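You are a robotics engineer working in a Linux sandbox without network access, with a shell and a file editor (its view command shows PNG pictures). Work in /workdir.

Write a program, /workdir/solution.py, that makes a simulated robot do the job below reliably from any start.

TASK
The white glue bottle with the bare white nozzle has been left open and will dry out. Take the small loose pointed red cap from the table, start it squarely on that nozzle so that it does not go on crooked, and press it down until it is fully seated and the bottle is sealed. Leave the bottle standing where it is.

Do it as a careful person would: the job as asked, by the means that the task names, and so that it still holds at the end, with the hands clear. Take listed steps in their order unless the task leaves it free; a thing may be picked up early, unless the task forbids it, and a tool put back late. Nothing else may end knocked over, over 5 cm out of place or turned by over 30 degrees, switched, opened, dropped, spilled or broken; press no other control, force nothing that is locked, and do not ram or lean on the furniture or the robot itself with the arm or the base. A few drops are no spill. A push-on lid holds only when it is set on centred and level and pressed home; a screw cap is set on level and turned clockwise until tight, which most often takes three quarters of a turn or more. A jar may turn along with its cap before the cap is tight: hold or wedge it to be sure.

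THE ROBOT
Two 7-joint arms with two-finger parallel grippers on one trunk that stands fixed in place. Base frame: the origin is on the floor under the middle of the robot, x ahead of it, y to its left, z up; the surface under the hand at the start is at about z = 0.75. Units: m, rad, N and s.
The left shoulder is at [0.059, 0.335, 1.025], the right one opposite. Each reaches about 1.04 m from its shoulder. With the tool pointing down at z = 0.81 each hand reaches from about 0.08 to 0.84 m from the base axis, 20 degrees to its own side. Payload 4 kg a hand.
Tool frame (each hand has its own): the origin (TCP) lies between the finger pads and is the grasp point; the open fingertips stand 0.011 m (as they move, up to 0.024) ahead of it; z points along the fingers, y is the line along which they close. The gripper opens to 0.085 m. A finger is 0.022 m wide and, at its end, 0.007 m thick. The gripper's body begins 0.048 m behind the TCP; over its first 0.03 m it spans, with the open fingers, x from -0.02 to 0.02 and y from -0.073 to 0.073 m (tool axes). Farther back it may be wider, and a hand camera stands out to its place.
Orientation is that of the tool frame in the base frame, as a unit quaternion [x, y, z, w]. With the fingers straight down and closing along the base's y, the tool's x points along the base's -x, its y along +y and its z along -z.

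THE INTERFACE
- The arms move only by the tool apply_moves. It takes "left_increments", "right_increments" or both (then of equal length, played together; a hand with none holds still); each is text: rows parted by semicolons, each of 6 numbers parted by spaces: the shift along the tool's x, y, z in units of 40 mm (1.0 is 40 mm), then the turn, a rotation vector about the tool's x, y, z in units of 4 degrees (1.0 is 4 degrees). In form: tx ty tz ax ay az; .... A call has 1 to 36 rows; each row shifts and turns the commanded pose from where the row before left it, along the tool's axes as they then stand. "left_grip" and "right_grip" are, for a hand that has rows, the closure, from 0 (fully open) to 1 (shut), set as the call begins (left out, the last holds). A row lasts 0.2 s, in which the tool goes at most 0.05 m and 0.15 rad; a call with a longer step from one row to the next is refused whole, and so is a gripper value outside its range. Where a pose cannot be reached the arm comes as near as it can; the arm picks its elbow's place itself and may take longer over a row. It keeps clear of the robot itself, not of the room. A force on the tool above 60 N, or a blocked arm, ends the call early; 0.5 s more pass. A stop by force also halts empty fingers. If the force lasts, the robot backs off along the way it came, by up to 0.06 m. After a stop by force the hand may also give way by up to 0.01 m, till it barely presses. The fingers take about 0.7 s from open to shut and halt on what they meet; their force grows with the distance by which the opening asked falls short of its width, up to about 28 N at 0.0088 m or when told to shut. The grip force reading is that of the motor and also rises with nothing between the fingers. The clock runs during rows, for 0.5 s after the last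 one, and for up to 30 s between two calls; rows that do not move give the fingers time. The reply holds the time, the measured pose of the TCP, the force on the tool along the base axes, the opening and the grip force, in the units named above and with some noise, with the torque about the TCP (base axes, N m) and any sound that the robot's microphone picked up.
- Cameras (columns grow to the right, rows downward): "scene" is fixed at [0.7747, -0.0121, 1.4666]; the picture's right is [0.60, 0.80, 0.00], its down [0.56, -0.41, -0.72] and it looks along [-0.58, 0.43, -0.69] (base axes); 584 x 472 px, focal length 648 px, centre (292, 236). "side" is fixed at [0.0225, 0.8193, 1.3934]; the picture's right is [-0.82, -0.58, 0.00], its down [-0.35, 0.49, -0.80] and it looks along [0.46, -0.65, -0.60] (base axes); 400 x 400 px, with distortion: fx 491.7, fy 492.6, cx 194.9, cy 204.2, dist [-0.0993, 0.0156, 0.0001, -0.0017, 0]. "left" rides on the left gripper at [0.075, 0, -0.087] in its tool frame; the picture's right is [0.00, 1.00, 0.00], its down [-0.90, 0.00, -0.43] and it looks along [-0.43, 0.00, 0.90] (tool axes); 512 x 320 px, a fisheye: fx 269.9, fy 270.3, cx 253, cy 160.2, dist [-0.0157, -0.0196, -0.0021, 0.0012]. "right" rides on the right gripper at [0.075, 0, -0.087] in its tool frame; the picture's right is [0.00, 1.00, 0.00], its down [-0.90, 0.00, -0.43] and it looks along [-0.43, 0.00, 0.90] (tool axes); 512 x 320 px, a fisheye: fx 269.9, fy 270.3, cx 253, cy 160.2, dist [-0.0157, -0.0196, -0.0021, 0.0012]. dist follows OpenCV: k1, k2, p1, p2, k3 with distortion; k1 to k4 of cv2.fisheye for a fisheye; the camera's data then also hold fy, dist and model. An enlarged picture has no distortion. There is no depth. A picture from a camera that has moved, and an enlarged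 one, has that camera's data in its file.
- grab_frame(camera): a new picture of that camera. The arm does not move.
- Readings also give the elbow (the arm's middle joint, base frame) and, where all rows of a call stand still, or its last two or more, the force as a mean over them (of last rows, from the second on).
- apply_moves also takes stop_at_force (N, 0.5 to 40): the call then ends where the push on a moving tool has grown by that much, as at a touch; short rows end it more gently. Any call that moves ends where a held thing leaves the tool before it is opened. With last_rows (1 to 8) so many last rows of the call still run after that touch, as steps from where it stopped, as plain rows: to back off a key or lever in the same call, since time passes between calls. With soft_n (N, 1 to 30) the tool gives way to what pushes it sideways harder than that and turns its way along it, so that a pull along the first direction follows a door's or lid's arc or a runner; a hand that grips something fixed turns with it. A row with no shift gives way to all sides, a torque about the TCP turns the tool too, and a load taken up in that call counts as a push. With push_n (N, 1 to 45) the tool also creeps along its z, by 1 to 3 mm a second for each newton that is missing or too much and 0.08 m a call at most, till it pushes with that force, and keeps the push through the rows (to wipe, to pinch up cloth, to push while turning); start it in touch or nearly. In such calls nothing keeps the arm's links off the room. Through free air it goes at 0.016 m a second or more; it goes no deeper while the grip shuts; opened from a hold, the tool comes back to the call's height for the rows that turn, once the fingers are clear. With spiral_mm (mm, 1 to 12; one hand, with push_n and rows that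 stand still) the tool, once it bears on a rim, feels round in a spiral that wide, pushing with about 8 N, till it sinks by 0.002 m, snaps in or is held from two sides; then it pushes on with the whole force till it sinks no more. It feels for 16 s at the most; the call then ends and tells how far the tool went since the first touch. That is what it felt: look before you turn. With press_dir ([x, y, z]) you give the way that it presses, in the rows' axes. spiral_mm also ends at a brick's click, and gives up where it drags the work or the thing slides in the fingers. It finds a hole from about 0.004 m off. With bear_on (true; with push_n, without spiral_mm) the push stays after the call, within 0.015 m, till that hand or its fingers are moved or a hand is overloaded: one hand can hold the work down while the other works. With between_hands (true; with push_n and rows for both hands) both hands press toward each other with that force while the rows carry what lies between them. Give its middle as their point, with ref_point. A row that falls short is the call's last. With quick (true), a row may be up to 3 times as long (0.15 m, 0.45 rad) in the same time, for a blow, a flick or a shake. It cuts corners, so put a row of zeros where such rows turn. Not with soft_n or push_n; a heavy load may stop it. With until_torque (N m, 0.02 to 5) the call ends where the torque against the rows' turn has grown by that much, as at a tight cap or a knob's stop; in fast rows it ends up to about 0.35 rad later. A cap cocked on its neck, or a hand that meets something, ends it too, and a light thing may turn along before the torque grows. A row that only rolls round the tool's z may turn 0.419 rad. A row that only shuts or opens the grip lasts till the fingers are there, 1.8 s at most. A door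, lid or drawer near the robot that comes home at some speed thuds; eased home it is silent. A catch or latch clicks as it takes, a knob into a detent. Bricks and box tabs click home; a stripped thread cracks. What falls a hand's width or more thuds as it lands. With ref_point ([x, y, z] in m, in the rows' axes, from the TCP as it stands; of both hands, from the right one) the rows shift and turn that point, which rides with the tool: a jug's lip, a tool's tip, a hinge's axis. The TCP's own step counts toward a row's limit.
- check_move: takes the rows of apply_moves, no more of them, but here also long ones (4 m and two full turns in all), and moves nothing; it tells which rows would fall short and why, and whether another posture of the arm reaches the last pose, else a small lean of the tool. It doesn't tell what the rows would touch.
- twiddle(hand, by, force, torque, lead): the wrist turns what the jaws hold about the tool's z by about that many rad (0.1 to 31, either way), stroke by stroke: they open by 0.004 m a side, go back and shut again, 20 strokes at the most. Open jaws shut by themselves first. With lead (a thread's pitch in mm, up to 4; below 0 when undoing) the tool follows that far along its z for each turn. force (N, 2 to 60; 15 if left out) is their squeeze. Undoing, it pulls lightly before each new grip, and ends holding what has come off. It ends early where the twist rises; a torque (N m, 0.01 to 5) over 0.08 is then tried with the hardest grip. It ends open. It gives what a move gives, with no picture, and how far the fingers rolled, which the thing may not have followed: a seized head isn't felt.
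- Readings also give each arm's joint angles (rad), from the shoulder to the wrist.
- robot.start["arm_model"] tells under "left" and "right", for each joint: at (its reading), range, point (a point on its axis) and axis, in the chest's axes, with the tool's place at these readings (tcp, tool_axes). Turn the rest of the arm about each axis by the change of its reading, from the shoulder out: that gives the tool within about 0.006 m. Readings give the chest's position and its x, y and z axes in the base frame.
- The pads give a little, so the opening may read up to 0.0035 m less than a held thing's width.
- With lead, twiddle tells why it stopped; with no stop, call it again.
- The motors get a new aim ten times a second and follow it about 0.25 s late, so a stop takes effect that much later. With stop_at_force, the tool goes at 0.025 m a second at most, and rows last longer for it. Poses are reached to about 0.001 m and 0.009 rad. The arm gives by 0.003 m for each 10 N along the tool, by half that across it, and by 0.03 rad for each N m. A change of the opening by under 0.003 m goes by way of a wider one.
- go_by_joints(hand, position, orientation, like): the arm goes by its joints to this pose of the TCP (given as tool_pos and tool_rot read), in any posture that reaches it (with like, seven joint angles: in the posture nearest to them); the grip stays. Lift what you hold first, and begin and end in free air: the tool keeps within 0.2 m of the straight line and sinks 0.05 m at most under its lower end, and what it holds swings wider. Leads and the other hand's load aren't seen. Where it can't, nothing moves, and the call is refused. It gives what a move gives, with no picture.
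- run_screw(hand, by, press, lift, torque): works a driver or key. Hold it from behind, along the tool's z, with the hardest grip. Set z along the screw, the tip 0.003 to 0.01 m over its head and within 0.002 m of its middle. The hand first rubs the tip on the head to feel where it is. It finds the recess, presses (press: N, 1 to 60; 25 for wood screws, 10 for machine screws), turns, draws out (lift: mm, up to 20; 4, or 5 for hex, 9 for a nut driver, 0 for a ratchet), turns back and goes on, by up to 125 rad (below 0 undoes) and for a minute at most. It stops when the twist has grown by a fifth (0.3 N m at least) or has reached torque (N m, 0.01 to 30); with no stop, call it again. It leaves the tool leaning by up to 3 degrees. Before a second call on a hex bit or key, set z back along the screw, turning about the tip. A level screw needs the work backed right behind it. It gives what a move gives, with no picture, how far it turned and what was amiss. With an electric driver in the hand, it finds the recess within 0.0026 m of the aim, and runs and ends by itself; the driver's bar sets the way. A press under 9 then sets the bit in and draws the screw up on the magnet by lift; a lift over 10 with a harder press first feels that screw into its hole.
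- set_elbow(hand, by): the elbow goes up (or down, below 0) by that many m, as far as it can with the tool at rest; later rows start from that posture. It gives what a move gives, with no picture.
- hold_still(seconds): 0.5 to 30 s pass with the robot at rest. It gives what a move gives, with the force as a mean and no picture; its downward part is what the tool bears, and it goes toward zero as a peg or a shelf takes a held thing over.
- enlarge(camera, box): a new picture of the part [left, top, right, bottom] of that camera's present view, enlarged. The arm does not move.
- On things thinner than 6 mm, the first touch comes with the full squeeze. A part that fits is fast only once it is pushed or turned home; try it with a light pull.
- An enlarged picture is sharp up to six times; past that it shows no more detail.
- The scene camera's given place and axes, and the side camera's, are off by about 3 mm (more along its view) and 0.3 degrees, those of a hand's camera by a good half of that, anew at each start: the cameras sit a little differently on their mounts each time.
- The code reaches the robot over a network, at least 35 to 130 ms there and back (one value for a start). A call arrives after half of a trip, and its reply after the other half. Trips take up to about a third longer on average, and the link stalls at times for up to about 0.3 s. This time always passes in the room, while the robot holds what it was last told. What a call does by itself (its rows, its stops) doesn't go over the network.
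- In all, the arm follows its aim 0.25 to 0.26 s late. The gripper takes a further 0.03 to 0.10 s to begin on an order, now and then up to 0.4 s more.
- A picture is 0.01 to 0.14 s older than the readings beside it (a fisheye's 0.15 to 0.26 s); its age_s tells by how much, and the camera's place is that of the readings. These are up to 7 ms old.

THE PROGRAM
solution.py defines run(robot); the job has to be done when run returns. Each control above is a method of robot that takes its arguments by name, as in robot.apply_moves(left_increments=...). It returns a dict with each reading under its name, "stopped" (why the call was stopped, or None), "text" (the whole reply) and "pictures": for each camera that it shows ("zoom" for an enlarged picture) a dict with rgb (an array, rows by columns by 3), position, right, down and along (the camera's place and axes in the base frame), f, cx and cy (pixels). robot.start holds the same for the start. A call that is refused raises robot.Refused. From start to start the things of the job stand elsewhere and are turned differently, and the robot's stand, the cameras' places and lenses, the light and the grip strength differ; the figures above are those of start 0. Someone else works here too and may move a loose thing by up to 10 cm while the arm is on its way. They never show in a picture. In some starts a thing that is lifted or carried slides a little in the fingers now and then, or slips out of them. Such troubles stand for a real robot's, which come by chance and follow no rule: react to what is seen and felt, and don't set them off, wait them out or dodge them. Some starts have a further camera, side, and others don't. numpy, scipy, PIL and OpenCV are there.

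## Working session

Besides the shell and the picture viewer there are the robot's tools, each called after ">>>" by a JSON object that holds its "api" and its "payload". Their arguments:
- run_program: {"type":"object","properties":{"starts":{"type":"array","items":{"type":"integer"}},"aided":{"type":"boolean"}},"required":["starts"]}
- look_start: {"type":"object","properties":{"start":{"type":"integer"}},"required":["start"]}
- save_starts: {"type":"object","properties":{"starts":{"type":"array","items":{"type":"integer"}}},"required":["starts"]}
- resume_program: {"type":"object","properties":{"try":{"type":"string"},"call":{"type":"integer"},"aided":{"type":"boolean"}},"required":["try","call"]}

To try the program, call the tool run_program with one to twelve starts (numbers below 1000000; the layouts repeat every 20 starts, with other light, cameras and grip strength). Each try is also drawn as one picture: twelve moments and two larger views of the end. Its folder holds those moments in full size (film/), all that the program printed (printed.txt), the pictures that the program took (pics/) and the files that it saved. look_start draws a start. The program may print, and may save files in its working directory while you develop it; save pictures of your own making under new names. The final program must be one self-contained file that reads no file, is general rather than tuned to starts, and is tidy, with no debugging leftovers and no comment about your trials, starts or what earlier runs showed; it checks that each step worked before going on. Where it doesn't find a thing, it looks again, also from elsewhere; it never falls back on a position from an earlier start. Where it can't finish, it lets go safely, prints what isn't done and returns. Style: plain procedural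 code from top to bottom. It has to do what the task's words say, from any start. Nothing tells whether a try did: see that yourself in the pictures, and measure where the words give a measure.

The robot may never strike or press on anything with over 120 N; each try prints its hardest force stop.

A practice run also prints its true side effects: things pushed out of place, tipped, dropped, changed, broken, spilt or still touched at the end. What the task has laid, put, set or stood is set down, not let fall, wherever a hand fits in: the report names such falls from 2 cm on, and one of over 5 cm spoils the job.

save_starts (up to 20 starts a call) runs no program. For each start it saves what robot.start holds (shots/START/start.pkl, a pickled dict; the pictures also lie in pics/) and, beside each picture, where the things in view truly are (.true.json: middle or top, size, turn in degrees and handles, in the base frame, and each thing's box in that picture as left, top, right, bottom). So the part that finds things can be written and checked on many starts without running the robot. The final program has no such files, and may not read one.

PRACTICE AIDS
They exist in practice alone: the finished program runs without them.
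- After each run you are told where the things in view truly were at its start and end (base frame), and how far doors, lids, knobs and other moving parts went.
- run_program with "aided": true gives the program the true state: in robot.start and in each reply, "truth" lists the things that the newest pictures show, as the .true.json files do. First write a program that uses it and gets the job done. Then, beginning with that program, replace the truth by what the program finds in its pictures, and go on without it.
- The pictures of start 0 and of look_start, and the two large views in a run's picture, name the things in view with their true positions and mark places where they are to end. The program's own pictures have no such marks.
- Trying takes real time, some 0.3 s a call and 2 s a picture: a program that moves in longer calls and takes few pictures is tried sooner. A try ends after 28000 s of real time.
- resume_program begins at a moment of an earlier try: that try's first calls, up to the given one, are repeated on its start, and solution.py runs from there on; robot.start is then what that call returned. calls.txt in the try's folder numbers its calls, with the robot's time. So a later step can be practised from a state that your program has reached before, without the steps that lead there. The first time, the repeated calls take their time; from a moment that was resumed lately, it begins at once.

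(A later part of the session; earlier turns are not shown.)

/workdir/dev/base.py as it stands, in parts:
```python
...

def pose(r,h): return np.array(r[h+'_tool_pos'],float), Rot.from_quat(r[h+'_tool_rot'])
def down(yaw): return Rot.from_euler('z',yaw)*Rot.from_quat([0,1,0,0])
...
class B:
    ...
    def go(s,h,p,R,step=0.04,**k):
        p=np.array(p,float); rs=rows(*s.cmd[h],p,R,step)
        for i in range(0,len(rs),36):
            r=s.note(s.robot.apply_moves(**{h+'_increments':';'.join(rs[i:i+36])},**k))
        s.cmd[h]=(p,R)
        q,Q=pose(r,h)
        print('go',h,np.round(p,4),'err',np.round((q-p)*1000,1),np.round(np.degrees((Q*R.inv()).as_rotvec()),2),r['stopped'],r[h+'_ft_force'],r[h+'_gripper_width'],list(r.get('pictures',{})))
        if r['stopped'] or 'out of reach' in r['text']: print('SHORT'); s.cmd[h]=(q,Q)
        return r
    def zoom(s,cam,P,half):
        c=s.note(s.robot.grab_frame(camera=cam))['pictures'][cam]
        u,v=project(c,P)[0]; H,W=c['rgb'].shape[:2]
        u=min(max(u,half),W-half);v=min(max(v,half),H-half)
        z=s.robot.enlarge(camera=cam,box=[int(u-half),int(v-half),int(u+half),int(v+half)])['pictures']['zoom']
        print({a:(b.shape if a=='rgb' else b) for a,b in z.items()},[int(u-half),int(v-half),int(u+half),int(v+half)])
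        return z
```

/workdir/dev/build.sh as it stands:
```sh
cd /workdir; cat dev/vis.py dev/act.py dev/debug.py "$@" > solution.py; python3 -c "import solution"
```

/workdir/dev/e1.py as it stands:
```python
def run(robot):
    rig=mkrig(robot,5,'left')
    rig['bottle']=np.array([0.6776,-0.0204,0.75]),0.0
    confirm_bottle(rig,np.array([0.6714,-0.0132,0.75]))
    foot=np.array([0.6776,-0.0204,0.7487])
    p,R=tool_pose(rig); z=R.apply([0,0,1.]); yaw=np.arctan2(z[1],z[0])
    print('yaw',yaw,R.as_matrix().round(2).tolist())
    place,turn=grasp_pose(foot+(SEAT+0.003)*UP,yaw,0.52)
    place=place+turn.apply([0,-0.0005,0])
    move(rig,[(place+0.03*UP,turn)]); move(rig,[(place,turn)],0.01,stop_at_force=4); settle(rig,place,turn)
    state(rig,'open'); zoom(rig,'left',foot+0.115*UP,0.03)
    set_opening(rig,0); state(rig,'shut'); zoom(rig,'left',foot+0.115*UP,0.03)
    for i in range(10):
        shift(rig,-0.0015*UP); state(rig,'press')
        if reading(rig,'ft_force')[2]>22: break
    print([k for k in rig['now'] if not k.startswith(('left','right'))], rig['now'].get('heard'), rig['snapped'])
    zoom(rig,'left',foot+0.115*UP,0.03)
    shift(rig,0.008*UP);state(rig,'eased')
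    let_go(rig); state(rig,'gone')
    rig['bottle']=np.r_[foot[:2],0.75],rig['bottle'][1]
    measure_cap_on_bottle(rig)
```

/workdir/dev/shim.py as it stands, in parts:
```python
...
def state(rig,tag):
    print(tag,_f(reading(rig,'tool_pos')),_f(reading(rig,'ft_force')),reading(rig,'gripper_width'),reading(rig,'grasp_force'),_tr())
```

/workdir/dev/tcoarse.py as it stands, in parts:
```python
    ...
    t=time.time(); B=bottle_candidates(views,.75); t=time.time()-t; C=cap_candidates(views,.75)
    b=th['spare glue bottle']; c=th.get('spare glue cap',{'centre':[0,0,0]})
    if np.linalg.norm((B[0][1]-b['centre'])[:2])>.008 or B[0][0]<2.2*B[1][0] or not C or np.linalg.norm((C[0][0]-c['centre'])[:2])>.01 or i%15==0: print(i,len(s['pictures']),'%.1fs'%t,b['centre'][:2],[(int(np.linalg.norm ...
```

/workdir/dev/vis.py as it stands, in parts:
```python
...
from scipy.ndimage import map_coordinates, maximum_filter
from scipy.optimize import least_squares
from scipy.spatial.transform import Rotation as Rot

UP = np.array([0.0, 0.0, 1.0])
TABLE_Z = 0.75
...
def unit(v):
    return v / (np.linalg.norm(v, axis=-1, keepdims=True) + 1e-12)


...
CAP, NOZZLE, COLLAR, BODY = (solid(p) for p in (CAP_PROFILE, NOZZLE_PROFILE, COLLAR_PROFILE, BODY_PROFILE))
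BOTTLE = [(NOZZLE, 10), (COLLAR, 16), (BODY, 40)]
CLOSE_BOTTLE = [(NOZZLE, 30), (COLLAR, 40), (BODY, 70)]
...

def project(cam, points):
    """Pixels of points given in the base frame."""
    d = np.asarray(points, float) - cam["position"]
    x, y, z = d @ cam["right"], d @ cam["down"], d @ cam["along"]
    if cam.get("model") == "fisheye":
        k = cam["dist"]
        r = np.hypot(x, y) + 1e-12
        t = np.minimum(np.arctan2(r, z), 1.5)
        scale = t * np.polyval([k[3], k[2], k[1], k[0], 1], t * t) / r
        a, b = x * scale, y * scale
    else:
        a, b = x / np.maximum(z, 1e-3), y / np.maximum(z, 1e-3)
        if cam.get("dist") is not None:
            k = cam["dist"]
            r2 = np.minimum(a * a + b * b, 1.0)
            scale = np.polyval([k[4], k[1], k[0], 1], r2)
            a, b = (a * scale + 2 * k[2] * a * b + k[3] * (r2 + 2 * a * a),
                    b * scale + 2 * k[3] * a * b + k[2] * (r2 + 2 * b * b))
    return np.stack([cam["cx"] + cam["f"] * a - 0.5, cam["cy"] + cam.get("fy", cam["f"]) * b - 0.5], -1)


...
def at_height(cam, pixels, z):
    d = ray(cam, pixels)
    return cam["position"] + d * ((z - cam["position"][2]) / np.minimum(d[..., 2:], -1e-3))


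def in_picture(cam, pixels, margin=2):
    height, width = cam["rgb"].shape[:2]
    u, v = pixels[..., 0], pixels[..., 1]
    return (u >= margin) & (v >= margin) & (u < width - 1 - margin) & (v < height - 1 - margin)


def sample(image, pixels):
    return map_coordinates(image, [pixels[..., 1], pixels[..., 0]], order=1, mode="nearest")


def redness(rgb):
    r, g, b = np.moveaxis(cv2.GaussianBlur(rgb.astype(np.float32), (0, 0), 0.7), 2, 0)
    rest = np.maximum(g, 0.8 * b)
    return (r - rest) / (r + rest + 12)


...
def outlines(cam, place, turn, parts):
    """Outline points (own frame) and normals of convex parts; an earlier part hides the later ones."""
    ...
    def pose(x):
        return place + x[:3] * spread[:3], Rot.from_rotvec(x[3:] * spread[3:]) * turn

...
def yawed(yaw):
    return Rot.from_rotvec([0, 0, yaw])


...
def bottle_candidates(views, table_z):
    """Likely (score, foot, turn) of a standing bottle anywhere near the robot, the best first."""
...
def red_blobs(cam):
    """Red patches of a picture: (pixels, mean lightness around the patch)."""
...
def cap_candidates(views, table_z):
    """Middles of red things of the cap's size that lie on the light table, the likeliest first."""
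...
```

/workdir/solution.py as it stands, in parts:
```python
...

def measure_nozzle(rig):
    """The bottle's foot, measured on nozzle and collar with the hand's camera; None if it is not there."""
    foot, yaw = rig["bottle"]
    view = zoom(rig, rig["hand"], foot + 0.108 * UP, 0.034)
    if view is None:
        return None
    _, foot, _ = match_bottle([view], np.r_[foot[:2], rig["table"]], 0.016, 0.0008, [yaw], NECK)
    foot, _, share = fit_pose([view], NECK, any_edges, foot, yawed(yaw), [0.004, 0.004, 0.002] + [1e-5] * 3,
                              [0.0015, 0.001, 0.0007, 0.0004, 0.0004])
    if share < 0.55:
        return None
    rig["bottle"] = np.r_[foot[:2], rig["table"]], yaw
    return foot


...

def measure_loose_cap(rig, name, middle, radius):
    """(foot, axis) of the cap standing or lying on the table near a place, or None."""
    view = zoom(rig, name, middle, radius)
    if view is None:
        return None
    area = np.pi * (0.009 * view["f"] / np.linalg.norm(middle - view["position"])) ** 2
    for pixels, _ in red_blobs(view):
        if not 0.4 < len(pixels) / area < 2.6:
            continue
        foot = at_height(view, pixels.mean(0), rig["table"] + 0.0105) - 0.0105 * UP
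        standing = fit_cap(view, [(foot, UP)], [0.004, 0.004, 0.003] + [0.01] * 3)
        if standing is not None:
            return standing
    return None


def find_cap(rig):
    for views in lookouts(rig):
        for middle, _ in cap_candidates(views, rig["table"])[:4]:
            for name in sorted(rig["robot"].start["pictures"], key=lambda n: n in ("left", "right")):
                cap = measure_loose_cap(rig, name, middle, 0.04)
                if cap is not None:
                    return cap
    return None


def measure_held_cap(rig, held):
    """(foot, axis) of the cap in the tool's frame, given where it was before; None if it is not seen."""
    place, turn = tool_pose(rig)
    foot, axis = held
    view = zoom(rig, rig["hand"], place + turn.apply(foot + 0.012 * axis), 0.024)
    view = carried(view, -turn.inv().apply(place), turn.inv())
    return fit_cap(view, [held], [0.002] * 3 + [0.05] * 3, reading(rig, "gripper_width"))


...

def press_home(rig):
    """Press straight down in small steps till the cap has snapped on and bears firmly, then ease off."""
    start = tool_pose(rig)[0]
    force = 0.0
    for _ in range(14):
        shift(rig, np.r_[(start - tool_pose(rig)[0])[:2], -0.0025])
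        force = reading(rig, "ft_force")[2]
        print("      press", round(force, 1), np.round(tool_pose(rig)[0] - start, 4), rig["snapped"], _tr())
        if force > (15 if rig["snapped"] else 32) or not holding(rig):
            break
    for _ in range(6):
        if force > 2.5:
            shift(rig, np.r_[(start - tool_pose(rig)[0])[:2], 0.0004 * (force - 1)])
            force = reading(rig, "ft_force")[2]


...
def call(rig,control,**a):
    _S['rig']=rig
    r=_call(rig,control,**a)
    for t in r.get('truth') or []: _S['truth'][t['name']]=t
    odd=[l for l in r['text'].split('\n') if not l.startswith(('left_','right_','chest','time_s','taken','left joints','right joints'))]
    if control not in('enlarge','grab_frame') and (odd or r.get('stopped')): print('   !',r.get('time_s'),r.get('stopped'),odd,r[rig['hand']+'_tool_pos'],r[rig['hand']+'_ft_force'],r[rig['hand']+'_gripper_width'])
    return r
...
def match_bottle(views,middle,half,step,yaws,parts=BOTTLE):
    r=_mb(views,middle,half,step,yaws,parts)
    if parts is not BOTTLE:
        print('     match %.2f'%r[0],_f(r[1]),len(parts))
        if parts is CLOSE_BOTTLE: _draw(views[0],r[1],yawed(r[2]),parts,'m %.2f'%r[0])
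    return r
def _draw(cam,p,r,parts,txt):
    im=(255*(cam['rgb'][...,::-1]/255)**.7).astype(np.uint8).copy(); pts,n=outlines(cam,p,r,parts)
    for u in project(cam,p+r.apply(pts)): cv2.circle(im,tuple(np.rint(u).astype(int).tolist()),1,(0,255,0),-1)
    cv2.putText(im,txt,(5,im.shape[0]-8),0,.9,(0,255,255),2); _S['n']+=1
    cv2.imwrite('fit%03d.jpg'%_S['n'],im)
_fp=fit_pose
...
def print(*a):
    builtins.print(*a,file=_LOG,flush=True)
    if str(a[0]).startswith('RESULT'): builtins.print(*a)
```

View /tmp/a.png

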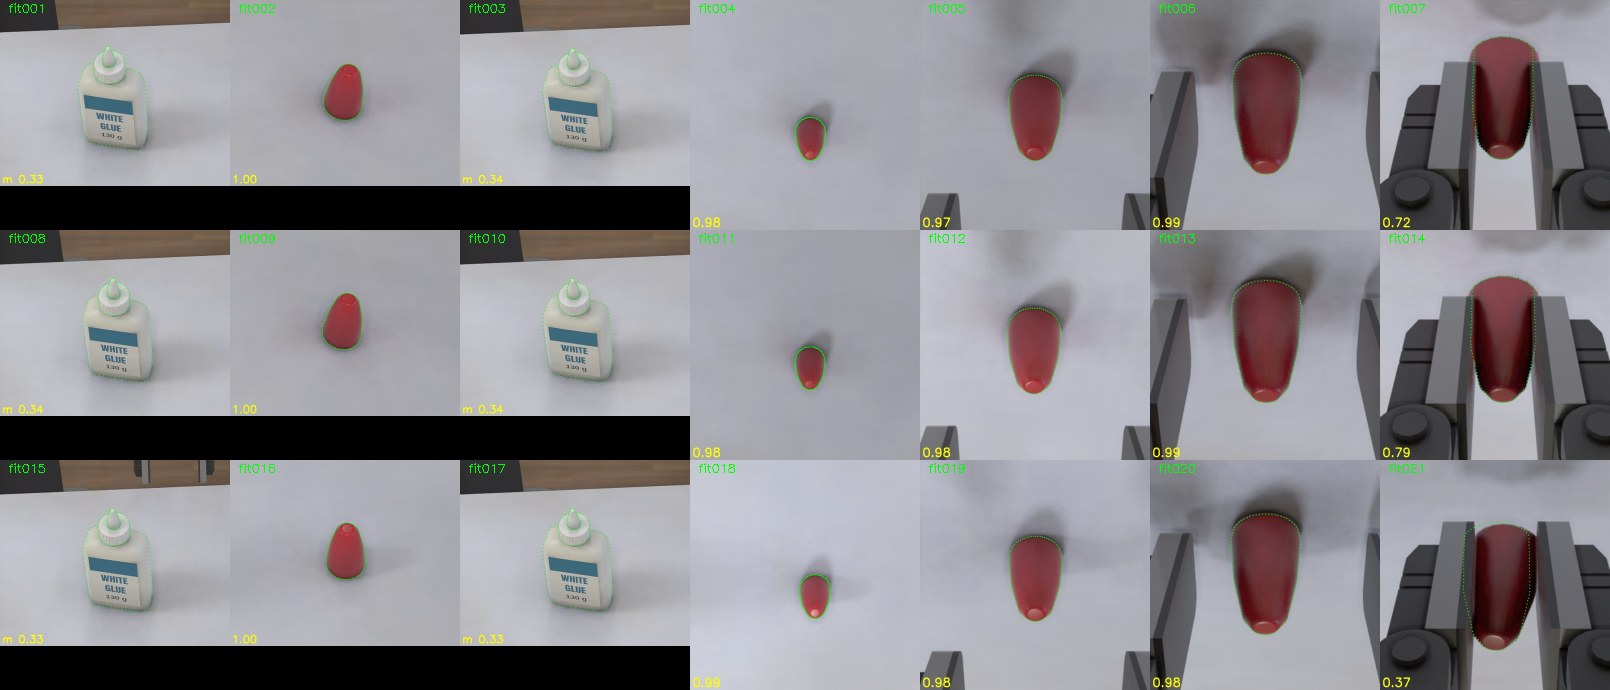

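```bash
cd /workdir; cp dev/act.py dev/act_old.py; cat > dev/act.py <<'EOF'


# ---------------------------------------------------------------- moving

def call(rig, control, **arguments):
    """Use a control of the robot, keeping its readings and whether a snap was heard."""
    reply = getattr(rig["robot"], control)(**arguments)
    rig["now"].update(reply)
    rig["snapped"] |= "snap" in str(reply.get("heard", ""))
    return reply


def reading(rig, name):
    return np.array(rig["now"][f"{rig['hand']}_{name}"], float)


def tool_pose(rig):
    return reading(rig, "tool_pos"), Rot.from_quat(reading(rig, "tool_rot"))


def holding(rig):
    return 0.006 < reading(rig, "gripper_width") < 0.029 and reading(rig, "grasp_force") > 5


def aimed(yaw, lean):
    """Fingers down, swung out by lean towards the heading yaw, with the camera behind them."""
    return yawed(yaw) * Rot.from_quat([0, 1, 0, 0]) * Rot.from_rotvec([0, -lean, 0])


def make_rows(start, poses, step, turn_step):
    rows = []
    place, turn = start
    for goal, goal_turn in poses:
        twist = (turn.inv() * goal_turn).as_rotvec()
        count = int(max(np.linalg.norm(goal - place) / step, np.linalg.norm(twist) / turn_step)) + 1
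        for i in range(count):
            along = (turn * Rot.from_rotvec(twist * i / count)).inv().apply(goal - place) / count
            rows.append(" ".join(f"{v:.5f}" for v in (*along / 0.04, *np.degrees(twist / count) / 4)))
        place, turn = goal, goal_turn
    return rows


def in_reach(rig, poses):
    rows = make_rows(tool_pose(rig), poses, 0.12, 0.6)
    try:
        reply = rig["robot"].check_move(**{rig["hand"] + "_increments": ";".join(rows)})
    except rig["robot"].Refused:
        return False
    return "fall short" not in reply["text"]


def move(rig, poses, step=0.03, **options):
    """Go through the poses and come to rest. False if a touch, a slip or the reach ended it early."""
    rows = make_rows(tool_pose(rig), poses, step, 0.1) + [STILL] * 2
    for i in range(0, len(rows), 36):
        reply = call(rig, "apply_moves", **{rig["hand"] + "_increments": ";".join(rows[i:i + 36])}, **options)
        if reply["stopped"] or "out of reach" in reply["text"]:
            call(rig, "hold_still", seconds=0.5)
            return False
    return True


def shift(rig, by, step=0.01, **options):
    place, turn = tool_pose(rig)
    return move(rig, [(place + by, turn)], step, **options)


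def settle(rig, place, turn):
    """Go gently to a pose close by, and take out what is left between it and the measured one."""
    for _ in range(4):
        at, facing = tool_pose(rig)
        if np.linalg.norm(at - place) < 0.0007 and (facing.inv() * turn).magnitude() < 0.015:
            break
        if not move(rig, [(place, turn)], 0.005, stop_at_force=4):
            return False
    return True


def rise_to(rig, height):
    """Take the hand straight up till the tool is that high over the table."""
    rise = rig["table"] + height - tool_pose(rig)[0][2]
    if rise > 0.002:
        shift(rig, rise * UP, 0.02)


def set_opening(rig, width):
    hand = rig["hand"]
    call(rig, "apply_moves", **{hand + "_increments": ";".join([STILL] * 5), hand + "_grip": 1 - width / 0.085})


def route(rig, place, turn, long_way):
    """Poses that lead to a pose at a height that clears the bottle, rolling the short or the long way round."""
    at, facing = tool_pose(rig)
    swing = Rot.align_vectors([turn.apply(UP)], [facing.apply(UP)])[0]
    roll = ((swing * facing).inv() * turn).as_rotvec()[2]
    if long_way:
        roll -= np.copysign(2 * np.pi, roll)
    elif np.linalg.norm((place - at)[:2]) < 0.015 and (facing.inv() * turn).magnitude() < 0.2:
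        return [(place, turn)]
    poses = []
    for part in np.linspace(0, 1, 7):
        p = at + part * (place - at)
        r = Rot.from_rotvec(part * swing.as_rotvec()) * facing * yawed(part * roll)
        lowest = (r.apply(HAND[:, :3])[:, 2] - HAND[:, 3]).min()
        poses.append((np.r_[p[:2], max(p[2], rig["table"] + BOTTLE_HEIGHT + 0.025 - lowest)], r))
    return poses + [(place, turn)]


def travel(rig, place, turn, hover=0.0):
    """Go to hover over a pose. False, with no move made, if the arm cannot get there and on down to it."""
    for long_way in (False, True):
        poses = route(rig, place + hover * UP, turn, long_way)
        if in_reach(rig, poses + [(place, turn)]):
            move(rig, poses, 0.025)
            return True
    return False


def shoulder(rig, hand):
    return np.add(rig["now"]["chest position"], rig["robot"].start["arm_model"][hand]["point"][1])


def strain(rig, hand, place, turn):
    """Cost of a pose for an arm: it grows as the arm gets stretched out, folded up, twisted or bent back."""
    fingers = turn.apply(UP)
    span = np.linalg.norm(place - WRIST * fingers - shoulder(rig, hand))
    if not 0.27 < span < 0.735:
        return np.inf
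    outward = unit((place - shoulder(rig, hand)) * [1, 1, 0])
    twist = 1 - np.cross(UP, outward) @ turn.apply([0, 1, 0])
    bend = np.linalg.norm(fingers[:2]) - fingers @ outward
    return (max(span - 0.69, 0) / 0.025) ** 2 + (max(0.36 - span, 0) / 0.05) ** 2 + twist + 3 * bend


def bottle_gap(rig, place, turn):
    """Least distance between the hand at a pose and the bottle."""
    foot, yaw = rig["bottle"]
    balls = yawed(-yaw).apply(place + turn.apply(HAND[:, :3]) - foot)
    return np.min([np.linalg.norm(np.maximum(np.abs(balls) - half, 0), axis=1) - HAND[:, 3] for half in BOTTLE_BOXES])


def use_hand(rig, hand):
    """Make one hand the working one, with the other raised out of its way."""
    rig["hand"] = "right" if hand == "left" else "left"
    rest = np.array([0.36, np.copysign(0.42, shoulder(rig, rig["hand"])[1]), rig["table"] + 0.38])
    if np.linalg.norm(tool_pose(rig)[0] - rest) > 0.05 and not travel(rig, rest, aimed(0, 0)):
        rise_to(rig, 0.35)
    rig["hand"] = hand


def travel_to_best(rig, options, hover):
    """Hover over the cheapest of the options (cost, hand, place, turn, ...) that is in reach, and return it."""
    options = sorted((option for option in options if np.isfinite(option[0])), key=lambda option: option[0])
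    for hand in dict.fromkeys(option[1] for option in options):
        if hand != rig["hand"] or not holding(rig):
            use_hand(rig, hand)
        for option in [option for option in options if option[1] == hand][:14]:
            if travel(rig, option[2], option[3], hover):
                return option
    return None


# ---------------------------------------------------------------- looking

def carried(cam, place, turn):
    """A camera's data after a rigid motion."""
    return {**cam, "position": place + turn.apply(np.array(cam["position"])),
            **{axis: turn.apply(np.array(cam[axis])) for axis in ("right", "down", "along")}}


def camera_now(rig, name):
    cam = rig["robot"].start["pictures"][name]
    if name not in HANDS:
        return cam
    then, now = rig["robot"].start, rig["now"]
    turn = Rot.from_quat(now[name + "_tool_rot"]) * Rot.from_quat(then[name + "_tool_rot"]).inv()
    return carried(cam, now[name + "_tool_pos"] - turn.apply(then[name + "_tool_pos"]), turn)


def camera_names(rig):
    """The fixed cameras first, then those of the hands."""
    return sorted(rig["robot"].start["pictures"], key=lambda name: name in HANDS)


def frames(rig):
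    return [call(rig, "grab_frame", camera=name)["pictures"][name] for name in camera_names(rig)]


def zoom(rig, name, middle, radius):
    """An enlarged picture of a ball of space, or None if the camera does not look there."""
    cam = camera_now(rig, name)
    pixel = project(cam, middle)
    offset = middle - cam["position"]
    if unit(offset) @ cam["along"] < 0.5 or not in_picture(cam, pixel, 8):
        return None
    size = np.array(cam["rgb"].shape[1::-1])
    half = np.clip(radius * cam["f"] / np.linalg.norm(offset), 16, size.min() / 2)
    pixel = np.clip(pixel, half, size - half)
    box = [int(v) for v in (*pixel - half, *pixel + half)]
    return call(rig, "enlarge", camera=name, box=box)["pictures"]["zoom"]


def lookouts(rig):
    """Yields pictures of the table: first as the hands stand, then with a hand at other places."""
    yield frames(rig)
    for x, y in ((0.45, 0.1), (0.4, 0.45), (0.62, 0.15), (0.45, -0.2), (0.3, 0.2)):
        place = np.array([x, y, rig["table"] + 0.28])
        heading = place - shoulder(rig, rig["hand"])
        if travel(rig, place, aimed(np.arctan2(heading[1], heading[0]), 0.15)):
            yield frames(rig)


def confirm_bottle(rig, foot):
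    """Check in an enlarged picture that the bottle stands about here, and note its place."""
    parts = [(SEATED_CAP if rig["started"] else NOZZLE, 30), (COLLAR, 40), (BODY, 70)]
    for name in camera_names(rig):
        view = zoom(rig, name, foot + 0.065 * UP, 0.085)
        if view is not None:
            score, place, yaw = match_bottle([view], foot, 0.016, 0.0016, ALL_YAWS, parts)
            if score > 0.17:
                rig["bottle"] = place, yaw
                return True
    return False


def find_bottle(rig):
    if rig["bottle"] is not None and confirm_bottle(rig, rig["bottle"][0]):
        return True
    for views in lookouts(rig):
        if any(confirm_bottle(rig, foot) for _, foot, _ in bottle_candidates(views, rig["table"])[:3]):
            return True
    return False


def measure_nozzle(rig):
    """The bottle's foot, measured on nozzle and collar with the hand's camera; None if it is not there."""
    foot, yaw = rig["bottle"]
    view = zoom(rig, rig["hand"], foot + 0.108 * UP, 0.034)
    if view is None:
        return None
    parts = [(NOZZLE, 70), (COLLAR, 100)]
    _, foot, _ = match_bottle([view], foot, 0.016, 0.0008, [yaw], parts)
    foot, _, share = fit_pose([view], parts, any_edges, foot, yawed(yaw), [0.004, 0.004, 0.002] + [1e-5] * 3,
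                              [0.0015, 0.001, 0.0007, 0.0004, 0.0004])
    if share < 0.55:
        return None
    rig["bottle"] = np.r_[foot[:2], rig["table"]], yaw
    return foot


def fit_cap(view, guess, spread, width=1.0):
    """Fit the cap's outline, from a guess (mouth, axis), to a red shape. Returns how well it fits, and the cap.

    width is the gap, along the y axis of the view's frame, between pads that hide the cap's sides.
    """
    mouth, axis = guess
    turn = Rot.align_vectors([axis], [UP])[0]
    shape = turn.apply(CAP)
    shape[:, 1] = np.clip(shape[:, 1], 0.005 * axis[1] - width / 2, 0.005 * axis[1] + width / 2)
    mouth, turn, share = fit_pose([view], [(turn.inv().apply(shape), 100)], cap_edges, mouth, turn, spread,
                                  [0.004, 0.003, 0.002, 0.001, 0.0006, 0.0004, 0.0004])
    inside = project(view, mouth + turn.apply(0.6 * CAP[::7] + 0.005 * UP))
    is_red = (sample(redness(view["rgb"]), inside) > 0.12).mean() > 0.7
    return share * is_red, (mouth, turn.apply(UP))


def resting_fits(rig, name, middle, radius, axes):
    """For each axis the best (share, cap) of a cap that rests so on the table near a place."""
    fits = [(0.0, None)] * len(axes)
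    view = zoom(rig, name, middle, radius)
    if view is None:
        return fits
    area = np.pi * (0.009 * view["f"] / np.linalg.norm(middle - view["position"])) ** 2
    for pixels, _ in red_blobs(view):
        if 0.4 < len(pixels) / area < 2.6:
            for i, axis in enumerate(axes):
                standing = axis[2] > 0.5
                centre = at_height(view, pixels.mean(0), rig["table"] + (0.0105 if standing else 0.0073))
                fit = fit_cap(view, (centre - 0.0105 * axis, axis),
                              [0.004, 0.004, 0.003, 0.01, 0.01, 0.01 if standing else 0.3])
                fits[i] = max(fits[i], fit, key=lambda f: f[0])
    return fits


def identify_cap(rig, middle):
    """The cap (mouth, axis) as it stands or lies near a place, judged from up to two cameras; or None."""
    axes = [UP] + [yawed(yaw).apply([0.993, 0, -0.12]) for yaw in HEADINGS[::4]]
    sightings = []
    for name in camera_names(rig):
        fits = resting_fits(rig, name, middle, 0.04, axes)
        if max(share for share, _ in fits) > 0.7:
            sightings.append(fits)
        if len(sightings) == 2:
            break
    if not sightings:
        return None
    shares = np.mean([[share for share, _ in fits] for fits in sightings], 0)
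    shares[0] += 0.05
    return max((fits[shares.argmax()] for fits in sightings), key=lambda f: f[0])[1]


def find_cap(rig):
    for views in lookouts(rig):
        for middle, _ in cap_candidates(views, rig["table"])[:4]:
            cap = identify_cap(rig, middle)
            if cap is not None:
                return cap
    return None


def measure_loose_cap(rig, cap, radius):
    """The cap on the table measured anew with the hand's camera; None if it no longer rests like that."""
    share, cap = resting_fits(rig, rig["hand"], cap[0] + 0.012 * cap[1], radius, [cap[1]])[0]
    return cap if share > 0.7 else None


def measure_held_cap(rig, held):
    """The cap (mouth, axis) in the tool's frame, given where it was before; None if it is not seen there."""
    if not holding(rig):
        return None
    place, turn = tool_pose(rig)
    mouth, axis = held
    view = zoom(rig, rig["hand"], place + turn.apply(mouth + 0.012 * axis), 0.026)
    view = carried(view, -turn.inv().apply(place), turn.inv())
    sideways, down = np.array([0.0, 1.0, 0.0]), turn.inv().apply(-UP)
    centred = [(mouth + y * sideways, unit(axis * [1, 0, 1] + roll * sideways))
               for y in (-0.0015, 0.0015) for roll in (-0.1, 0.0, 0.1)]
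    slid = [(mouth + slide * down, Rot.from_rotvec(pitch * sideways).apply(axis))
            for slide in (0.0, 0.005) for pitch in (-0.35, 0.0, 0.35)]
    best = (0.0, None)
    for guesses in ([held] + centred, slid):
        fits = [fit_cap(view, guess, [0.002] * 3 + [0.05] * 3, reading(rig, "gripper_width")) for guess in guesses]
        best = max([best] + fits, key=lambda f: f[0])
        if best[0] > 0.68:
            break
    return best[1] if best[0] > 0.5 else None


def measure_cap_on_bottle(rig):
    """The bottle's foot, how far (m) the cap is over its seat and how far (rad) it leans; None if it is not on."""
    foot, yaw = rig["bottle"]
    view = zoom(rig, rig["hand"], foot + 0.113 * UP, 0.036)
    if view is None:
        return None
    _, foot, _ = match_bottle([view], foot, 0.014, 0.0008, [yaw], [(SEATED_CAP, 60), (COLLAR, 100)])
    foot, _, _ = fit_pose([view], [(SEATED_CAP, 1), (COLLAR, 100)], any_edges, foot, yawed(yaw),
                          [0.003, 0.003, 0.002] + [1e-5] * 3, [0.0015, 0.001, 0.0005, 0.0004])
    share, (mouth, axis) = fit_cap(view, (foot + SEAT * UP, UP), [0.0004, 0.0004, 0.004] + [0.1] * 3)
    if share < 0.55:
        return None
    rig["bottle"] = np.r_[foot[:2], rig["table"]], yaw
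    return foot, mouth[2] - foot[2] - SEAT, np.arccos(axis[2])


# ---------------------------------------------------------------- the job

def grasp_pose(spot, yaw, lean):
    """Tool pose with the fingertips on both sides of a spot and their lower corners at its height."""
    turn = aimed(yaw, lean)
    return spot + (FINGER_HALF_WIDTH - 0.004) * np.sin(lean) * UP - turn.apply([0.004, 0, FINGERTIP]), turn


def spot_under(rig, cap):
    return np.r_[(cap[0] + 0.013 * cap[1])[:2], rig["table"]]


def crosswise(cap):
    """The heading that has the fingers at the sides of a lying cap and the camera over its point."""
    return np.arctan2(-cap[1][1], -cap[1][0])


def squared_up(held, turn, mouth):
    """The tool pose nearest to a turn that has the held cap upright, with its mouth at a place."""
    turn = Rot.align_vectors([UP], [turn.apply(held[1])])[0] * turn
    return mouth - turn.apply(held[0]), turn


def grasp_options(rig, cap, headings, leans):
    """Ways to take the cap, costed by the arm's strain there and at the nozzle and by the room at the bottle."""
    nozzle = rig["bottle"][0] + BOTTLE_HEIGHT * UP
    options = []
    for lean in np.radians(leans):
        place, turn = grasp_pose(spot_under(rig, cap), crosswise(cap), lean)
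        held = turn.inv().apply(cap[0] - place), turn.inv().apply(cap[1])
        upright = squared_up(held, turn, nozzle)[1]
        for hand in HANDS:
            later = min(strain(rig, hand, *squared_up(held, yawed(yaw) * upright, nozzle)) for yaw in HEADINGS)
            for yaw in headings:
                place, turn = grasp_pose(spot_under(rig, cap), yaw, lean)
                gap = min(bottle_gap(rig, place + height * UP, turn) for height in (0, 0.03, 0.06, 0.09))
                cost = (strain(rig, hand, place, turn) + strain(rig, hand, place + HOVER * UP, turn) + min(later, 20)
                        + (max(0.03 - gap, 0) / 0.01) ** 2 + 3 * abs(lean - 0.25) + 0.5 * (hand != rig["hand"]))
                if gap > 0.004:
                    options.append((cost, hand, place, turn, yaw, lean))
    return options


def grip_loose_cap(rig, cap, yaw, lean):
    """Come down on the cap, following it by eye, and shut the fingers. Returns it in the tool's frame, or None."""
    yaw_offset = yaw - crosswise(cap) if cap[1][2] < 0.5 else None
    set_opening(rig, OPENING)
    if not find_bottle(rig):
        return None
    for radius, height in ((0.05, 0.04), (0.033, 0.006), (0.026, 0.006)):
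        cap = measure_loose_cap(rig, cap, radius)
        if cap is None:
            return None
        place, turn = grasp_pose(spot_under(rig, cap), yaw if yaw_offset is None else crosswise(cap) + yaw_offset, lean)
        if bottle_gap(rig, place, turn) < 0.002 or not settle(rig, place + height * UP, turn):
            return None
    move(rig, [(place - 0.008 * UP, turn)], 0.0015, stop_at_force=3)
    if tool_pose(rig)[0][2] > place[2] + 0.005:
        return None
    shift(rig, (0.0018 + 0.0004 * max(reading(rig, "ft_force")[2], 0)) * UP)
    set_opening(rig, 0)
    place, turn = rig["picked_at"] = tool_pose(rig)
    return (turn.inv().apply(cap[0] - place), turn.inv().apply(cap[1])) if holding(rig) else None


def pick_cap(rig, cap):
    """Take the cap from the table. Returns it (mouth, axis) in the tool's frame, or None."""
    if cap[1][2] > 0.5:
        options = grasp_options(rig, cap, HEADINGS, (10, 20, 30))
    else:
        options = grasp_options(rig, cap, [crosswise(cap)], (0, 10, 20, 28))
    choice = travel_to_best(rig, options, HOVER)
    if choice is None:
        return make_room(rig, cap)
    held = grip_loose_cap(rig, cap, *choice[4:])
    if held is None or not shift(rig, 0.012 * UP):
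        return None
    return measure_held_cap(rig, held)


def make_room(rig, cap):
    """Pinch a cap that cannot be taken as it lies, and shift and turn it just over the table."""
    choice = travel_to_best(rig, grasp_options(rig, cap, HEADINGS, (0, 10, 20, 30)), HOVER)
    if choice is None or grip_loose_cap(rig, cap, *choice[4:]) is None:
        return
    place, turn = tool_pose(rig)
    way = (rig["free_spot"] - place) * [1, 1, 0]
    way *= min(1.0, 0.08 / (np.linalg.norm(way) + 1e-6))
    for spin in (0.9, -0.9, 0.4, -0.4, 0.0):
        poses = [(place + 0.004 * UP + part * way, yawed(spin * (part > 0.99)) * turn) for part in (0, 0.33, 0.67, 0.99, 1)]
        if min(bottle_gap(rig, *pose) for pose in poses) > 0.003 and in_reach(rig, poses):
            move(rig, poses, 0.005, stop_at_force=4)
            rig["picked_at"] = tool_pose(rig)
            return


def line_up(rig, held):
    """Hold the cap upright just over the nozzle. Returns the cap in the hand and the bottle's foot, or None."""
    mouth = rig["bottle"][0] + SEAT * UP
    upright = squared_up(held, tool_pose(rig)[1], mouth)[1]
    poses = [squared_up(held, yawed(yaw) * upright, mouth) for yaw in HEADINGS]
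    options = [(strain(rig, rig["hand"], place + 0.045 * UP, turn) + 0.3 * (turn * upright.inv()).magnitude(),
                rig["hand"], place, turn) for place, turn in poses]
    if travel_to_best(rig, options, 0.045) is None:
        return None
    for _ in range(6):
        held = measure_held_cap(rig, held)
        foot = measure_nozzle(rig) if held is not None else None
        if foot is None:
            return None
        place, turn = tool_pose(rig)
        offset = place + turn.apply(held[0]) - foot - (BOTTLE_HEIGHT + 0.011) * UP
        if np.linalg.norm(offset * [1, 1, 0.3]) < 0.0013 and turn.apply(held[1])[2] > np.cos(np.radians(4)):
            return held, foot
        settle(rig, *squared_up(held, turn, foot + (BOTTLE_HEIGHT + 0.011) * UP))
    return None


def lower_onto_nozzle(rig, held, foot):
    """Lower the cap over the nozzle till it bears. False if it bears too early or not at all."""
    turn = tool_pose(rig)[1]
    corners = np.array([(x, 0, z) for x in (-FINGER_HALF_WIDTH, FINGER_HALF_WIDTH) for z in (0.005, FINGERTIP)])
    bearing = SEAT + max(-turn.apply(corners - held[0])[:, 2].min(), 0.0012)
    for height, step in ((SEAT + 0.016, 0.003), (bearing + 0.005, 0.003), (bearing - 0.012, 0.0012)):
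        if not move(rig, [(foot + height * UP - turn.apply(held[0]), turn)], step, stop_at_force=3):
            place, turn = tool_pose(rig)
            height = (place + turn.apply(held[0]) - foot)[2]
            return holding(rig) and height < min(bearing + 0.006, BOTTLE_HEIGHT - 0.006)
    return False


def start_on_nozzle(rig, held):
    """Bring the held cap to the nozzle and set it on, loose, so that it settles squarely."""
    for _ in range(4):
        lined_up = line_up(rig, held)
        if lined_up is not None:
            held = lined_up[0]
            if lower_onto_nozzle(rig, *lined_up):
                rig["started"], rig["midway"] = True, (held[0] + 0.005 * held[1])[1]
                set_opening(rig, OPENING)
                return True
        rise_to(rig, 0.19)
        if not (holding(rig) and find_bottle(rig)):
            break
        held = measure_held_cap(rig, held)
        if held is None:
            break
    return False


def let_go(rig):
    """Put a cap that is still held back on the table where it was taken, open the hand and raise it."""
    if holding(rig) and rig["picked_at"] is not None:
        place, turn = rig["picked_at"]
        for _ in range(8):
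            if min(bottle_gap(rig, place + height * UP, turn) for height in (0, 0.04, 0.08)) < 0.003:
                place = place + 0.015 * unit((place - rig["bottle"][0]) * [1, 1, 0])
        if np.linalg.norm(tool_pose(rig)[0] - place) < 0.02 or travel(rig, place, turn, 0.02):
            move(rig, [(place - 0.012 * UP, turn)], 0.002, stop_at_force=3)
    set_opening(rig, OPENING)
    rise_to(rig, 0.19)


def press_home(rig):
    """Press straight down in small steps till the cap has snapped on and bears firmly, then ease off."""
    start = tool_pose(rig)[0]
    force = 0.0
    for _ in range(14):
        shift(rig, np.r_[(start - tool_pose(rig)[0])[:2], -0.0025])
        force = reading(rig, "ft_force")[2]
        if force > (16 if rig["snapped"] else 32) or not holding(rig) or tool_pose(rig)[0][2] < start[2] - 0.008:
            break
    for _ in range(6):
        if force > 2.5:
            shift(rig, np.r_[(start - tool_pose(rig)[0])[:2], 0.0004 * (force - 1)])
            force = reading(rig, "ft_force")[2]


def seat_cap(rig):
    """Take hold of the cap on the nozzle and press it home. True once it was heard and seen to be seated."""
    facing = tool_pose(rig)[1]
    options = []
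    for hand in HANDS:
        for lean in np.radians([10, 20, 30]):
            for yaw in HEADINGS:
                place, turn = grasp_pose(rig["bottle"][0] + GRIP_HEIGHT * UP, yaw, lean)
                cost = strain(rig, hand, place + 0.04 * UP, turn) + abs(lean - 0.3) + 10 * (hand != rig["hand"])
                options.append((cost + 2 * min((turn * facing.inv()).magnitude(), 0.5), hand, place, turn, yaw, lean))
    hand = rig["hand"]
    rise_to(rig, 0.17)
    choice = travel_to_best(rig, options, 0.04)
    if choice is None:
        return False
    midway = rig["midway"] if rig["hand"] == hand else 0.0
    pressed = False
    for _ in range(4):
        seen = measure_cap_on_bottle(rig)
        if seen is None:
            return False
        foot, gap, lean = seen
        square = gap < 0.005 and lean < np.radians(8)
        if pressed and rig["snapped"] and square and gap < 0.0016:
            return True
        place, turn = grasp_pose(foot + GRIP_HEIGHT * UP - choice[3].apply([0, midway, 0]), *choice[4:])
        if settle(rig, place + 0.028 * UP, turn) and settle(rig, place, turn):
            set_opening(rig, 0)
            if holding(rig) and square:
                press_home(rig)
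                pressed = True
            set_opening(rig, OPENING)
        shift(rig, (place[2] + 0.04 - tool_pose(rig)[0][2]) * UP)
    return False


def cap_the_bottle(rig):
    """Do the job, starting anew from what is seen after each mishap. Returns what is not done, or None."""
    for _ in range(9):
        if not find_bottle(rig):
            return "the glue bottle was not found standing on the table"
        if not rig["started"]:
            cap = find_cap(rig)
            if cap is None:
                return "the red cap was not found on the table"
            if rig["free_spot"] is None:
                rig["free_spot"] = spot_under(rig, cap)
            held = pick_cap(rig, cap)
            if held is None or not start_on_nozzle(rig, held):
                let_go(rig)
                continue
        if seat_cap(rig):
            return None
        if confirm_bottle(rig, rig["bottle"][0]) and measure_cap_on_bottle(rig) is None:
            rig["started"] = rig["snapped"] = False
    return "the cap is on the nozzle but not surely seated" if rig["started"] else "the cap is not on the nozzle"


def run(robot):
    rig = {"robot": robot, "now": dict(robot.start), "hand": "left", "table": TABLE_Z, "bottle": None,
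           "free_spot": None, "picked_at": None, "midway": 0.0, "started": False, "snapped": False}
    problem = cap_the_bottle(rig)
    let_go(rig)
    rise_to(rig, 0.26)
    print("The cap is seated and the bottle is sealed." if problem is None else f"Not done: {problem}.")
EOF
python3 - <<'EOF'
s=open('/workdir/dev/vis.py').read()
s=s.replace("from scipy.optimize import least_squares\n","")
a=s.index("BOTTLE = [(NOZZLE, 10)"); b=s.index("def project(")
s=s[:a]+'''BOTTLE = [(NOZZLE, 10), (COLLAR, 16), (BODY, 40)]  # parts, and how many outline points each gets
BOTTLE_HEIGHT = 0.129
BOTTLE_BOXES = [(0.0285, 0.015, 0.09), (0.014, 0.014, 0.109), (0.005, 0.005, BOTTLE_HEIGHT)]
SEAT = 0.1086  # height of the seated cap's mouth over the bottle's foot
SEATED_CAP = CAP + SEAT * UP
GRIP_HEIGHT = SEAT + 0.005  # of the fingertips' lower corners for pressing, clear of the collar

# The hand, in the tool's frame.
HANDS = ("left", "right")
FINGERTIP = 0.024
FINGER_HALF_WIDTH = 0.011
WRIST = 0.31
HAND = np.array([(x, side * y, z, r) for side in (-1, 1) for x, y, z, r in [  # balls: middle and radius
    (0, 0.026, 0.013, 0.012), (0, 0.032, -0.01, 0.016), (0, 0.042, -0.035, 0.02), (0, 0.045, -0.06, 0.022),
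    (0, 0, -0.09, 0.045), (0, 0, -0.14, 0.05), (0, 0, -0.2, 0.05), (0, 0, -0.27, 0.05),
    (0.078, 0, -0.1, 0.028), (0.06, 0.025, -0.17, 0.03), (-0.045, 0, -0.11, 0.028)]])

OPENING = 0.036
HOVER = 0.14
STILL = "0 0 0 0 0 0"
HEADINGS = np.arange(-18, 18) * np.pi / 18
ALL_YAWS = np.arange(12) * np.pi / 12


# ---------------------------------------------------------------- pictures

'''+s[b:]
open('/workdir/dev/vis.py','w').write(s)
EOF
cat > dev/debug.py <<'EOF'


import pickle, time, builtins
_S={'n':0,'rig':None,'truth':{},'fits':[]}
_LOG=open('log.txt','w')
def log(*a): builtins.print(*a,file=_LOG,flush=True)
def _f(v):
    if isinstance(v,Rot): return 'R'+str(np.round(v.apply([0,0,1.]),2).tolist())
    if isinstance(v,np.ndarray): return str(np.round(v,4).tolist()) if v.size<8 else '..'
    if isinstance(v,(tuple,list)): return '('+','.join(_f(x) for x in v[:6])+')'
    if isinstance(v,dict): return '{}'
    if isinstance(v,float): return '%.3g'%v
    return str(v)
def _tr(names=('spare glue cap',)):
    t=_S['truth']; return ' T '+' '.join('%s t%s'%(t[n]['centre'],t[n]['tilt']) for n in names if n in t) if t else ''
_call=call
def call(rig,control,**a):
    _S['rig']=rig
    r=_call(rig,control,**a)
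    for t in r.get('truth') or []: _S['truth'][t['name']]=t
    odd=[l[:90] for l in r['text'].split('\n') if not l.startswith(('left_','right_','chest','time_s','taken','left joints','right joints'))]
    if control not in('enlarge','grab_frame') and (odd or r.get('stopped')): log('   !',r.get('time_s'),odd,r[rig['hand']+'_tool_pos'],r[rig['hand']+'_ft_force'],r[rig['hand']+'_gripper_width'])
    return r
def _draw(cam,p,r,parts,txt):
    im=(255*(cam['rgb'][...,::-1]/255)**.7).astype(np.uint8).copy(); pts,n=outlines(cam,p,r,parts)
    for u in project(cam,p+r.apply(pts)): cv2.circle(im,tuple(np.rint(u).astype(int).tolist()),1,(0,255,0),-1)
    cv2.putText(im,txt,(5,im.shape[0]-8),0,.9,(0,255,255),2); _S['n']+=1
    cv2.imwrite('fit%03d.jpg'%_S['n'],im); return _S['n']
def _wrap(name,extra=None):
    fn=globals()[name]
    def w(*a,**k):
        _S['fits']=[]
        r=fn(*a,**k); rig=_S['rig']; fits=_S['fits']; _S['fits']=[]; s=''
        if fits:
            v,b,parts=fits[-1] if name=='measure_cap_on_bottle' else max(fits,key=lambda f:f[1][2])
            s='#%d sh %s'%(_draw(v,b[0],b[1],parts,'%.2f'%b[2]),' '.join('%d'%(100*f[1][2]) for f in fits[:22]))
        log(rig['now']['time_s'] if rig else 0,name,'' if name=='resting_fits' else _f(r),s,extra(a,r) if extra else '')
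        return r
    globals()[name]=w
def _held(a,r):
    if r is None: return ''
    p,R=tool_pose(a[0]); ax=R.apply(r[1]); c=p+R.apply(r[0])+0.0125*ax
    return 'c %s t%.1f w %.4f'%(_f(c),np.degrees(np.arccos(ax[2])),reading(a[0],'gripper_width'))+_tr()
_mb=match_bottle
def match_bottle(views,middle,half,step,yaws,parts=BOTTLE):
    r=_mb(views,middle,half,step,yaws,parts)
    if parts is not BOTTLE and len(parts)==3: log('     match %.2f'%r[0],_f(r[1]),'#%d'%_draw(views[0],r[1],yawed(r[2]),parts,'m %.2f'%r[0]),_tr(['spare glue bottle']))
    return r
_fp=fit_pose
def fit_pose(views,parts,*a):
    r=_fp(views,parts,*a); _S['fits'].append((views[0],r,parts)); return r
_wrap('resting_fits',lambda a,r:a[1])
for _n in ('find_cap','measure_loose_cap','measure_cap_on_bottle'): _wrap(_n,lambda a,r:_tr())
_wrap('measure_nozzle',lambda a,r:_tr(['spare glue bottle']))
for _n in ('travel_to_best','grip_loose_cap','lower_onto_nozzle','press_home','make_room','let_go','seat_cap'): _wrap(_n,lambda a,r:_f(reading(a[0],'tool_pos'))+_f(reading(a[0],'ft_force'))+_tr())
_wrap('measure_held_cap',_held)
_ir=in_reach
def in_reach(rig,poses):
    r=_ir(rig,poses)
    if not r:
        rows=make_rows(tool_pose(rig),poses,0.12,0.6)
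        try: t=rig['robot'].check_move(**{rig['hand']+'_increments':';'.join(rows)})['text']
        except Exception as e: t=str(e)
        log('     noreach',rig['hand'],_f(poses[-1]),len(rows),t[t.find('('):][:80])
    return r
EOF
bash dev/build.sh
```

```text
(no output)
```

>>> {"api": "run_program", "payload": {"starts": [7,5,2], "aided": true}}

```text
start 7: the program ran to its end; ended at 259 s after 306 calls; force stops 0; side effects: none; picture: runs/012_start7/film.png
truly, at the start (base frame, m): spare glue bottle middle [0.496, -0.214, 0.814], turned -148.0 degrees; spare glue cap middle [0.7, 0.007, 0.763], turned 45.0 degrees; batch card middle [0.589, -0.384, 0.75], turned -163.0 degrees; count key middle [0.677, -0.258, 0.804], slid to -0.0 (shut 0.0, open 0.006); rubber stamp middle [0.585, -0.483, 0.789], turned 107.0 degrees; clear key middle [0.693, -0.242, 0.803], slid to -0.0 (shut 0.0, open 0.006); ink pad middle [0.492, -0.513, 0.758], turned 45.0 degrees; tally counter middle [0.686, -0.255, 0.773], turned 45.0 degrees; paste cap middle [0.768, -0.182, 0.765], turned 67.0 degrees
truly, at the end (base frame, m): spare glue bottle middle [0.496, -0.214, 0.814], turned -148.0 degrees; spare glue cap middle [0.496, -0.214, 0.872], turned 150.0 degrees; count key middle [0.677, -0.258, 0.804], slid to -0.0 (shut 0.0, open 0.006); clear key middle [0.693, -0.242, 0.803], slid to -0.0 (shut 0.0, open 0.006); tally counter middle [0.686, -0.255, 0.773], turned 45.0 degrees; batch card middle [0.589, -0.384, 0.75], turned -163.0 degrees; paste cap middle [0.768, -0.182, 0.765], turned 67.0 degrees; rubber stamp middle [0.585, -0.483, 0.789], turned 107.0 degrees; ink pad middle [0.492, -0.513, 0.758], turned 45.0 degrees; paper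 paste bottle middle [0.821, -0.205, 0.765], turned 67.0 degrees
truly, parts that move: count key slides from 0 (shut) to 6 (open) mm: -0 at the start, -0 to -0 on the way, -0 at the end; clear key slides from 0 (shut) to 6 (open) mm: -0 at the start, -0 to -0 on the way, -0 at the end; tape roll turns from 0 (shut) to 360 (open) degrees: -0 at the start, -0 to -0 on the way, -0 at the end
The cap is seated and the bottle is sealed.

start 5: the program ran to its end; ended at 150 s after 165 calls; force stops 0; side effects: none; picture: runs/012_start5/film.png
truly, at the start (base frame, m): spare glue bottle middle [0.675, -0.019, 0.814], turned 24.0 degrees; count key middle [0.712, -0.223, 0.804], slid to -0.0 (shut 0.0, open 0.006); clear key middle [0.728, -0.207, 0.803], slid to -0.0 (shut 0.0, open 0.006); tally counter middle [0.721, -0.219, 0.773], turned 45.0 degrees; batch card middle [0.624, -0.349, 0.75], turned -163.0 degrees; paste cap middle [0.803, -0.147, 0.765], turned 67.0 degrees; rubber stamp middle [0.62, -0.448, 0.789], turned 107.0 degrees; spare glue cap middle [0.735, 0.042, 0.763], turned 45.0 degrees; ink pad middle [0.527, -0.478, 0.758], turned 45.0 degrees; paper paste bottle middle [0.856, -0.169, 0.765], turned 67.0 degrees
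truly, at the end (base frame, m): spare glue bottle middle [0.675, -0.019, 0.814], turned 24.0 degrees; spare glue cap middle [0.715, 0.026, 0.763], turned 53.0 degrees; clear key middle [0.728, -0.207, 0.803], slid to -0.0 (shut 0.0, open 0.006); paste cap middle [0.803, -0.147, 0.765], turned 67.0 degrees; count key middle [0.712, -0.223, 0.804], slid to -0.0 (shut 0.0, open 0.006); tally counter middle [0.721, -0.219, 0.773], turned 45.0 degrees; tape roll middle [0.966, -0.11, 0.802], turned to -0.0 degrees (shut 0.0, open 360.0); paper paste bottle middle [0.856, -0.169, 0.765], turned 67.0 degrees; tape dispenser middle [0.953, -0.098, 0.782], turned 137.0 degrees; pen cap middle [0.984, -0.067, 0.757], turned 44.0 degrees; ink pad middle [0.527, -0.478, 0.758], turned 45.0 degrees; ballpoint pen middle [1.025, -0.102, 0.755], turned 44.0 degrees; rubber stamp middle [0.62, -0.448, 0.789], turned 107.0 degrees; clear plastic bag middle [1.09, -0.005, 0.772]
truly, parts that move: count key slides from 0 (shut) to 6 (open) mm: -0 at the start, -0 to -0 on the way, -0 at the end; clear key slides from 0 (shut) to 6 (open) mm: -0 at the start, -0 to -0 on the way, -0 at the end; tape roll turns from 0 (shut) to 360 (open) degrees: -0 at the start, -0 to -0 on the way, -0 at the end
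Not done: the cap is not on the nozzle.

start 2: the program ran to its end; ended at 131 s after 99 calls; force stops 0; side effects: none; picture: runs/012_start2/film.png
truly, at the start (base frame, m): spare glue bottle middle [0.44, 0.232, 0.814], turned 85.0 degrees; spare glue cap middle [0.39, 0.55, 0.763], turned 90.0 degrees; tape roll middle [0.66, 0.605, 0.802], turned to -0.0 degrees (shut 0.0, open 360.0); paste cap middle [0.572, 0.464, 0.765], turned 112.0 degrees; tape dispenser middle [0.643, 0.605, 0.782], turned -178.0 degrees; pen cap middle [0.643, 0.648, 0.757], turned 89.0 degrees; clear key middle [0.561, 0.369, 0.803], slid to -0.0 (shut 0.0, open 0.006); paper paste bottle middle [0.625, 0.486, 0.765], turned 112.0 degrees; count key middle [0.561, 0.346, 0.804], slid to -0.0 (shut 0.0, open 0.006); tally counter middle [0.565, 0.355, 0.773], turned 90.0 degrees; clear plastic bag middle [0.675, 0.768, 0.772]; ballpoint pen middle [0.697, 0.653, 0.755], turned 89.0 degrees; green plastic bag middle [0.657, 0.776, 0.75]; banded pouch stack middle [0.698, 0.754, 0.774], turned 90.0 degrees; ink pad middle [0.61, 0.035, 0.758], turned 90.0 degrees; rubber stamp middle [0.655, 0.122, 0.789], turned 152.0 degrees
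truly, at the end (base frame, m): spare glue bottle middle [0.439, 0.232, 0.814], turned 85.0 degrees; spare glue cap middle [0.439, 0.232, 0.872], turned 114.0 degrees; count key middle [0.561, 0.346, 0.804], slid to -0.0 (shut 0.0, open 0.006); clear key middle [0.561, 0.369, 0.803], slid to -0.0 (shut 0.0, open 0.006); tally counter middle [0.565, 0.355, 0.773], turned 90.0 degrees; batch card middle [0.588, 0.195, 0.75], turned -118.0 degrees; rubber stamp middle [0.655, 0.122, 0.789], turned 152.0 degrees; paste cap middle [0.572, 0.464, 0.765], turned 112.0 degrees; ink pad middle [0.61, 0.035, 0.758], turned 90.0 degrees; paper paste bottle middle [0.625, 0.486, 0.765], turned 112.0 degrees
truly, parts that move: tape roll turns from 0 (shut) to 360 (open) degrees: -0 at the start, -0 to -0 on the way, -0 at the end; clear key slides from 0 (shut) to 6 (open) mm: -0 at the start, -0 to -0 on the way, -0 at the end; count key slides from 0 (shut) to 6 (open) mm: -0 at the start, -0 to -0 on the way, -0 at the end
The cap is seated and the bottle is sealed.
```

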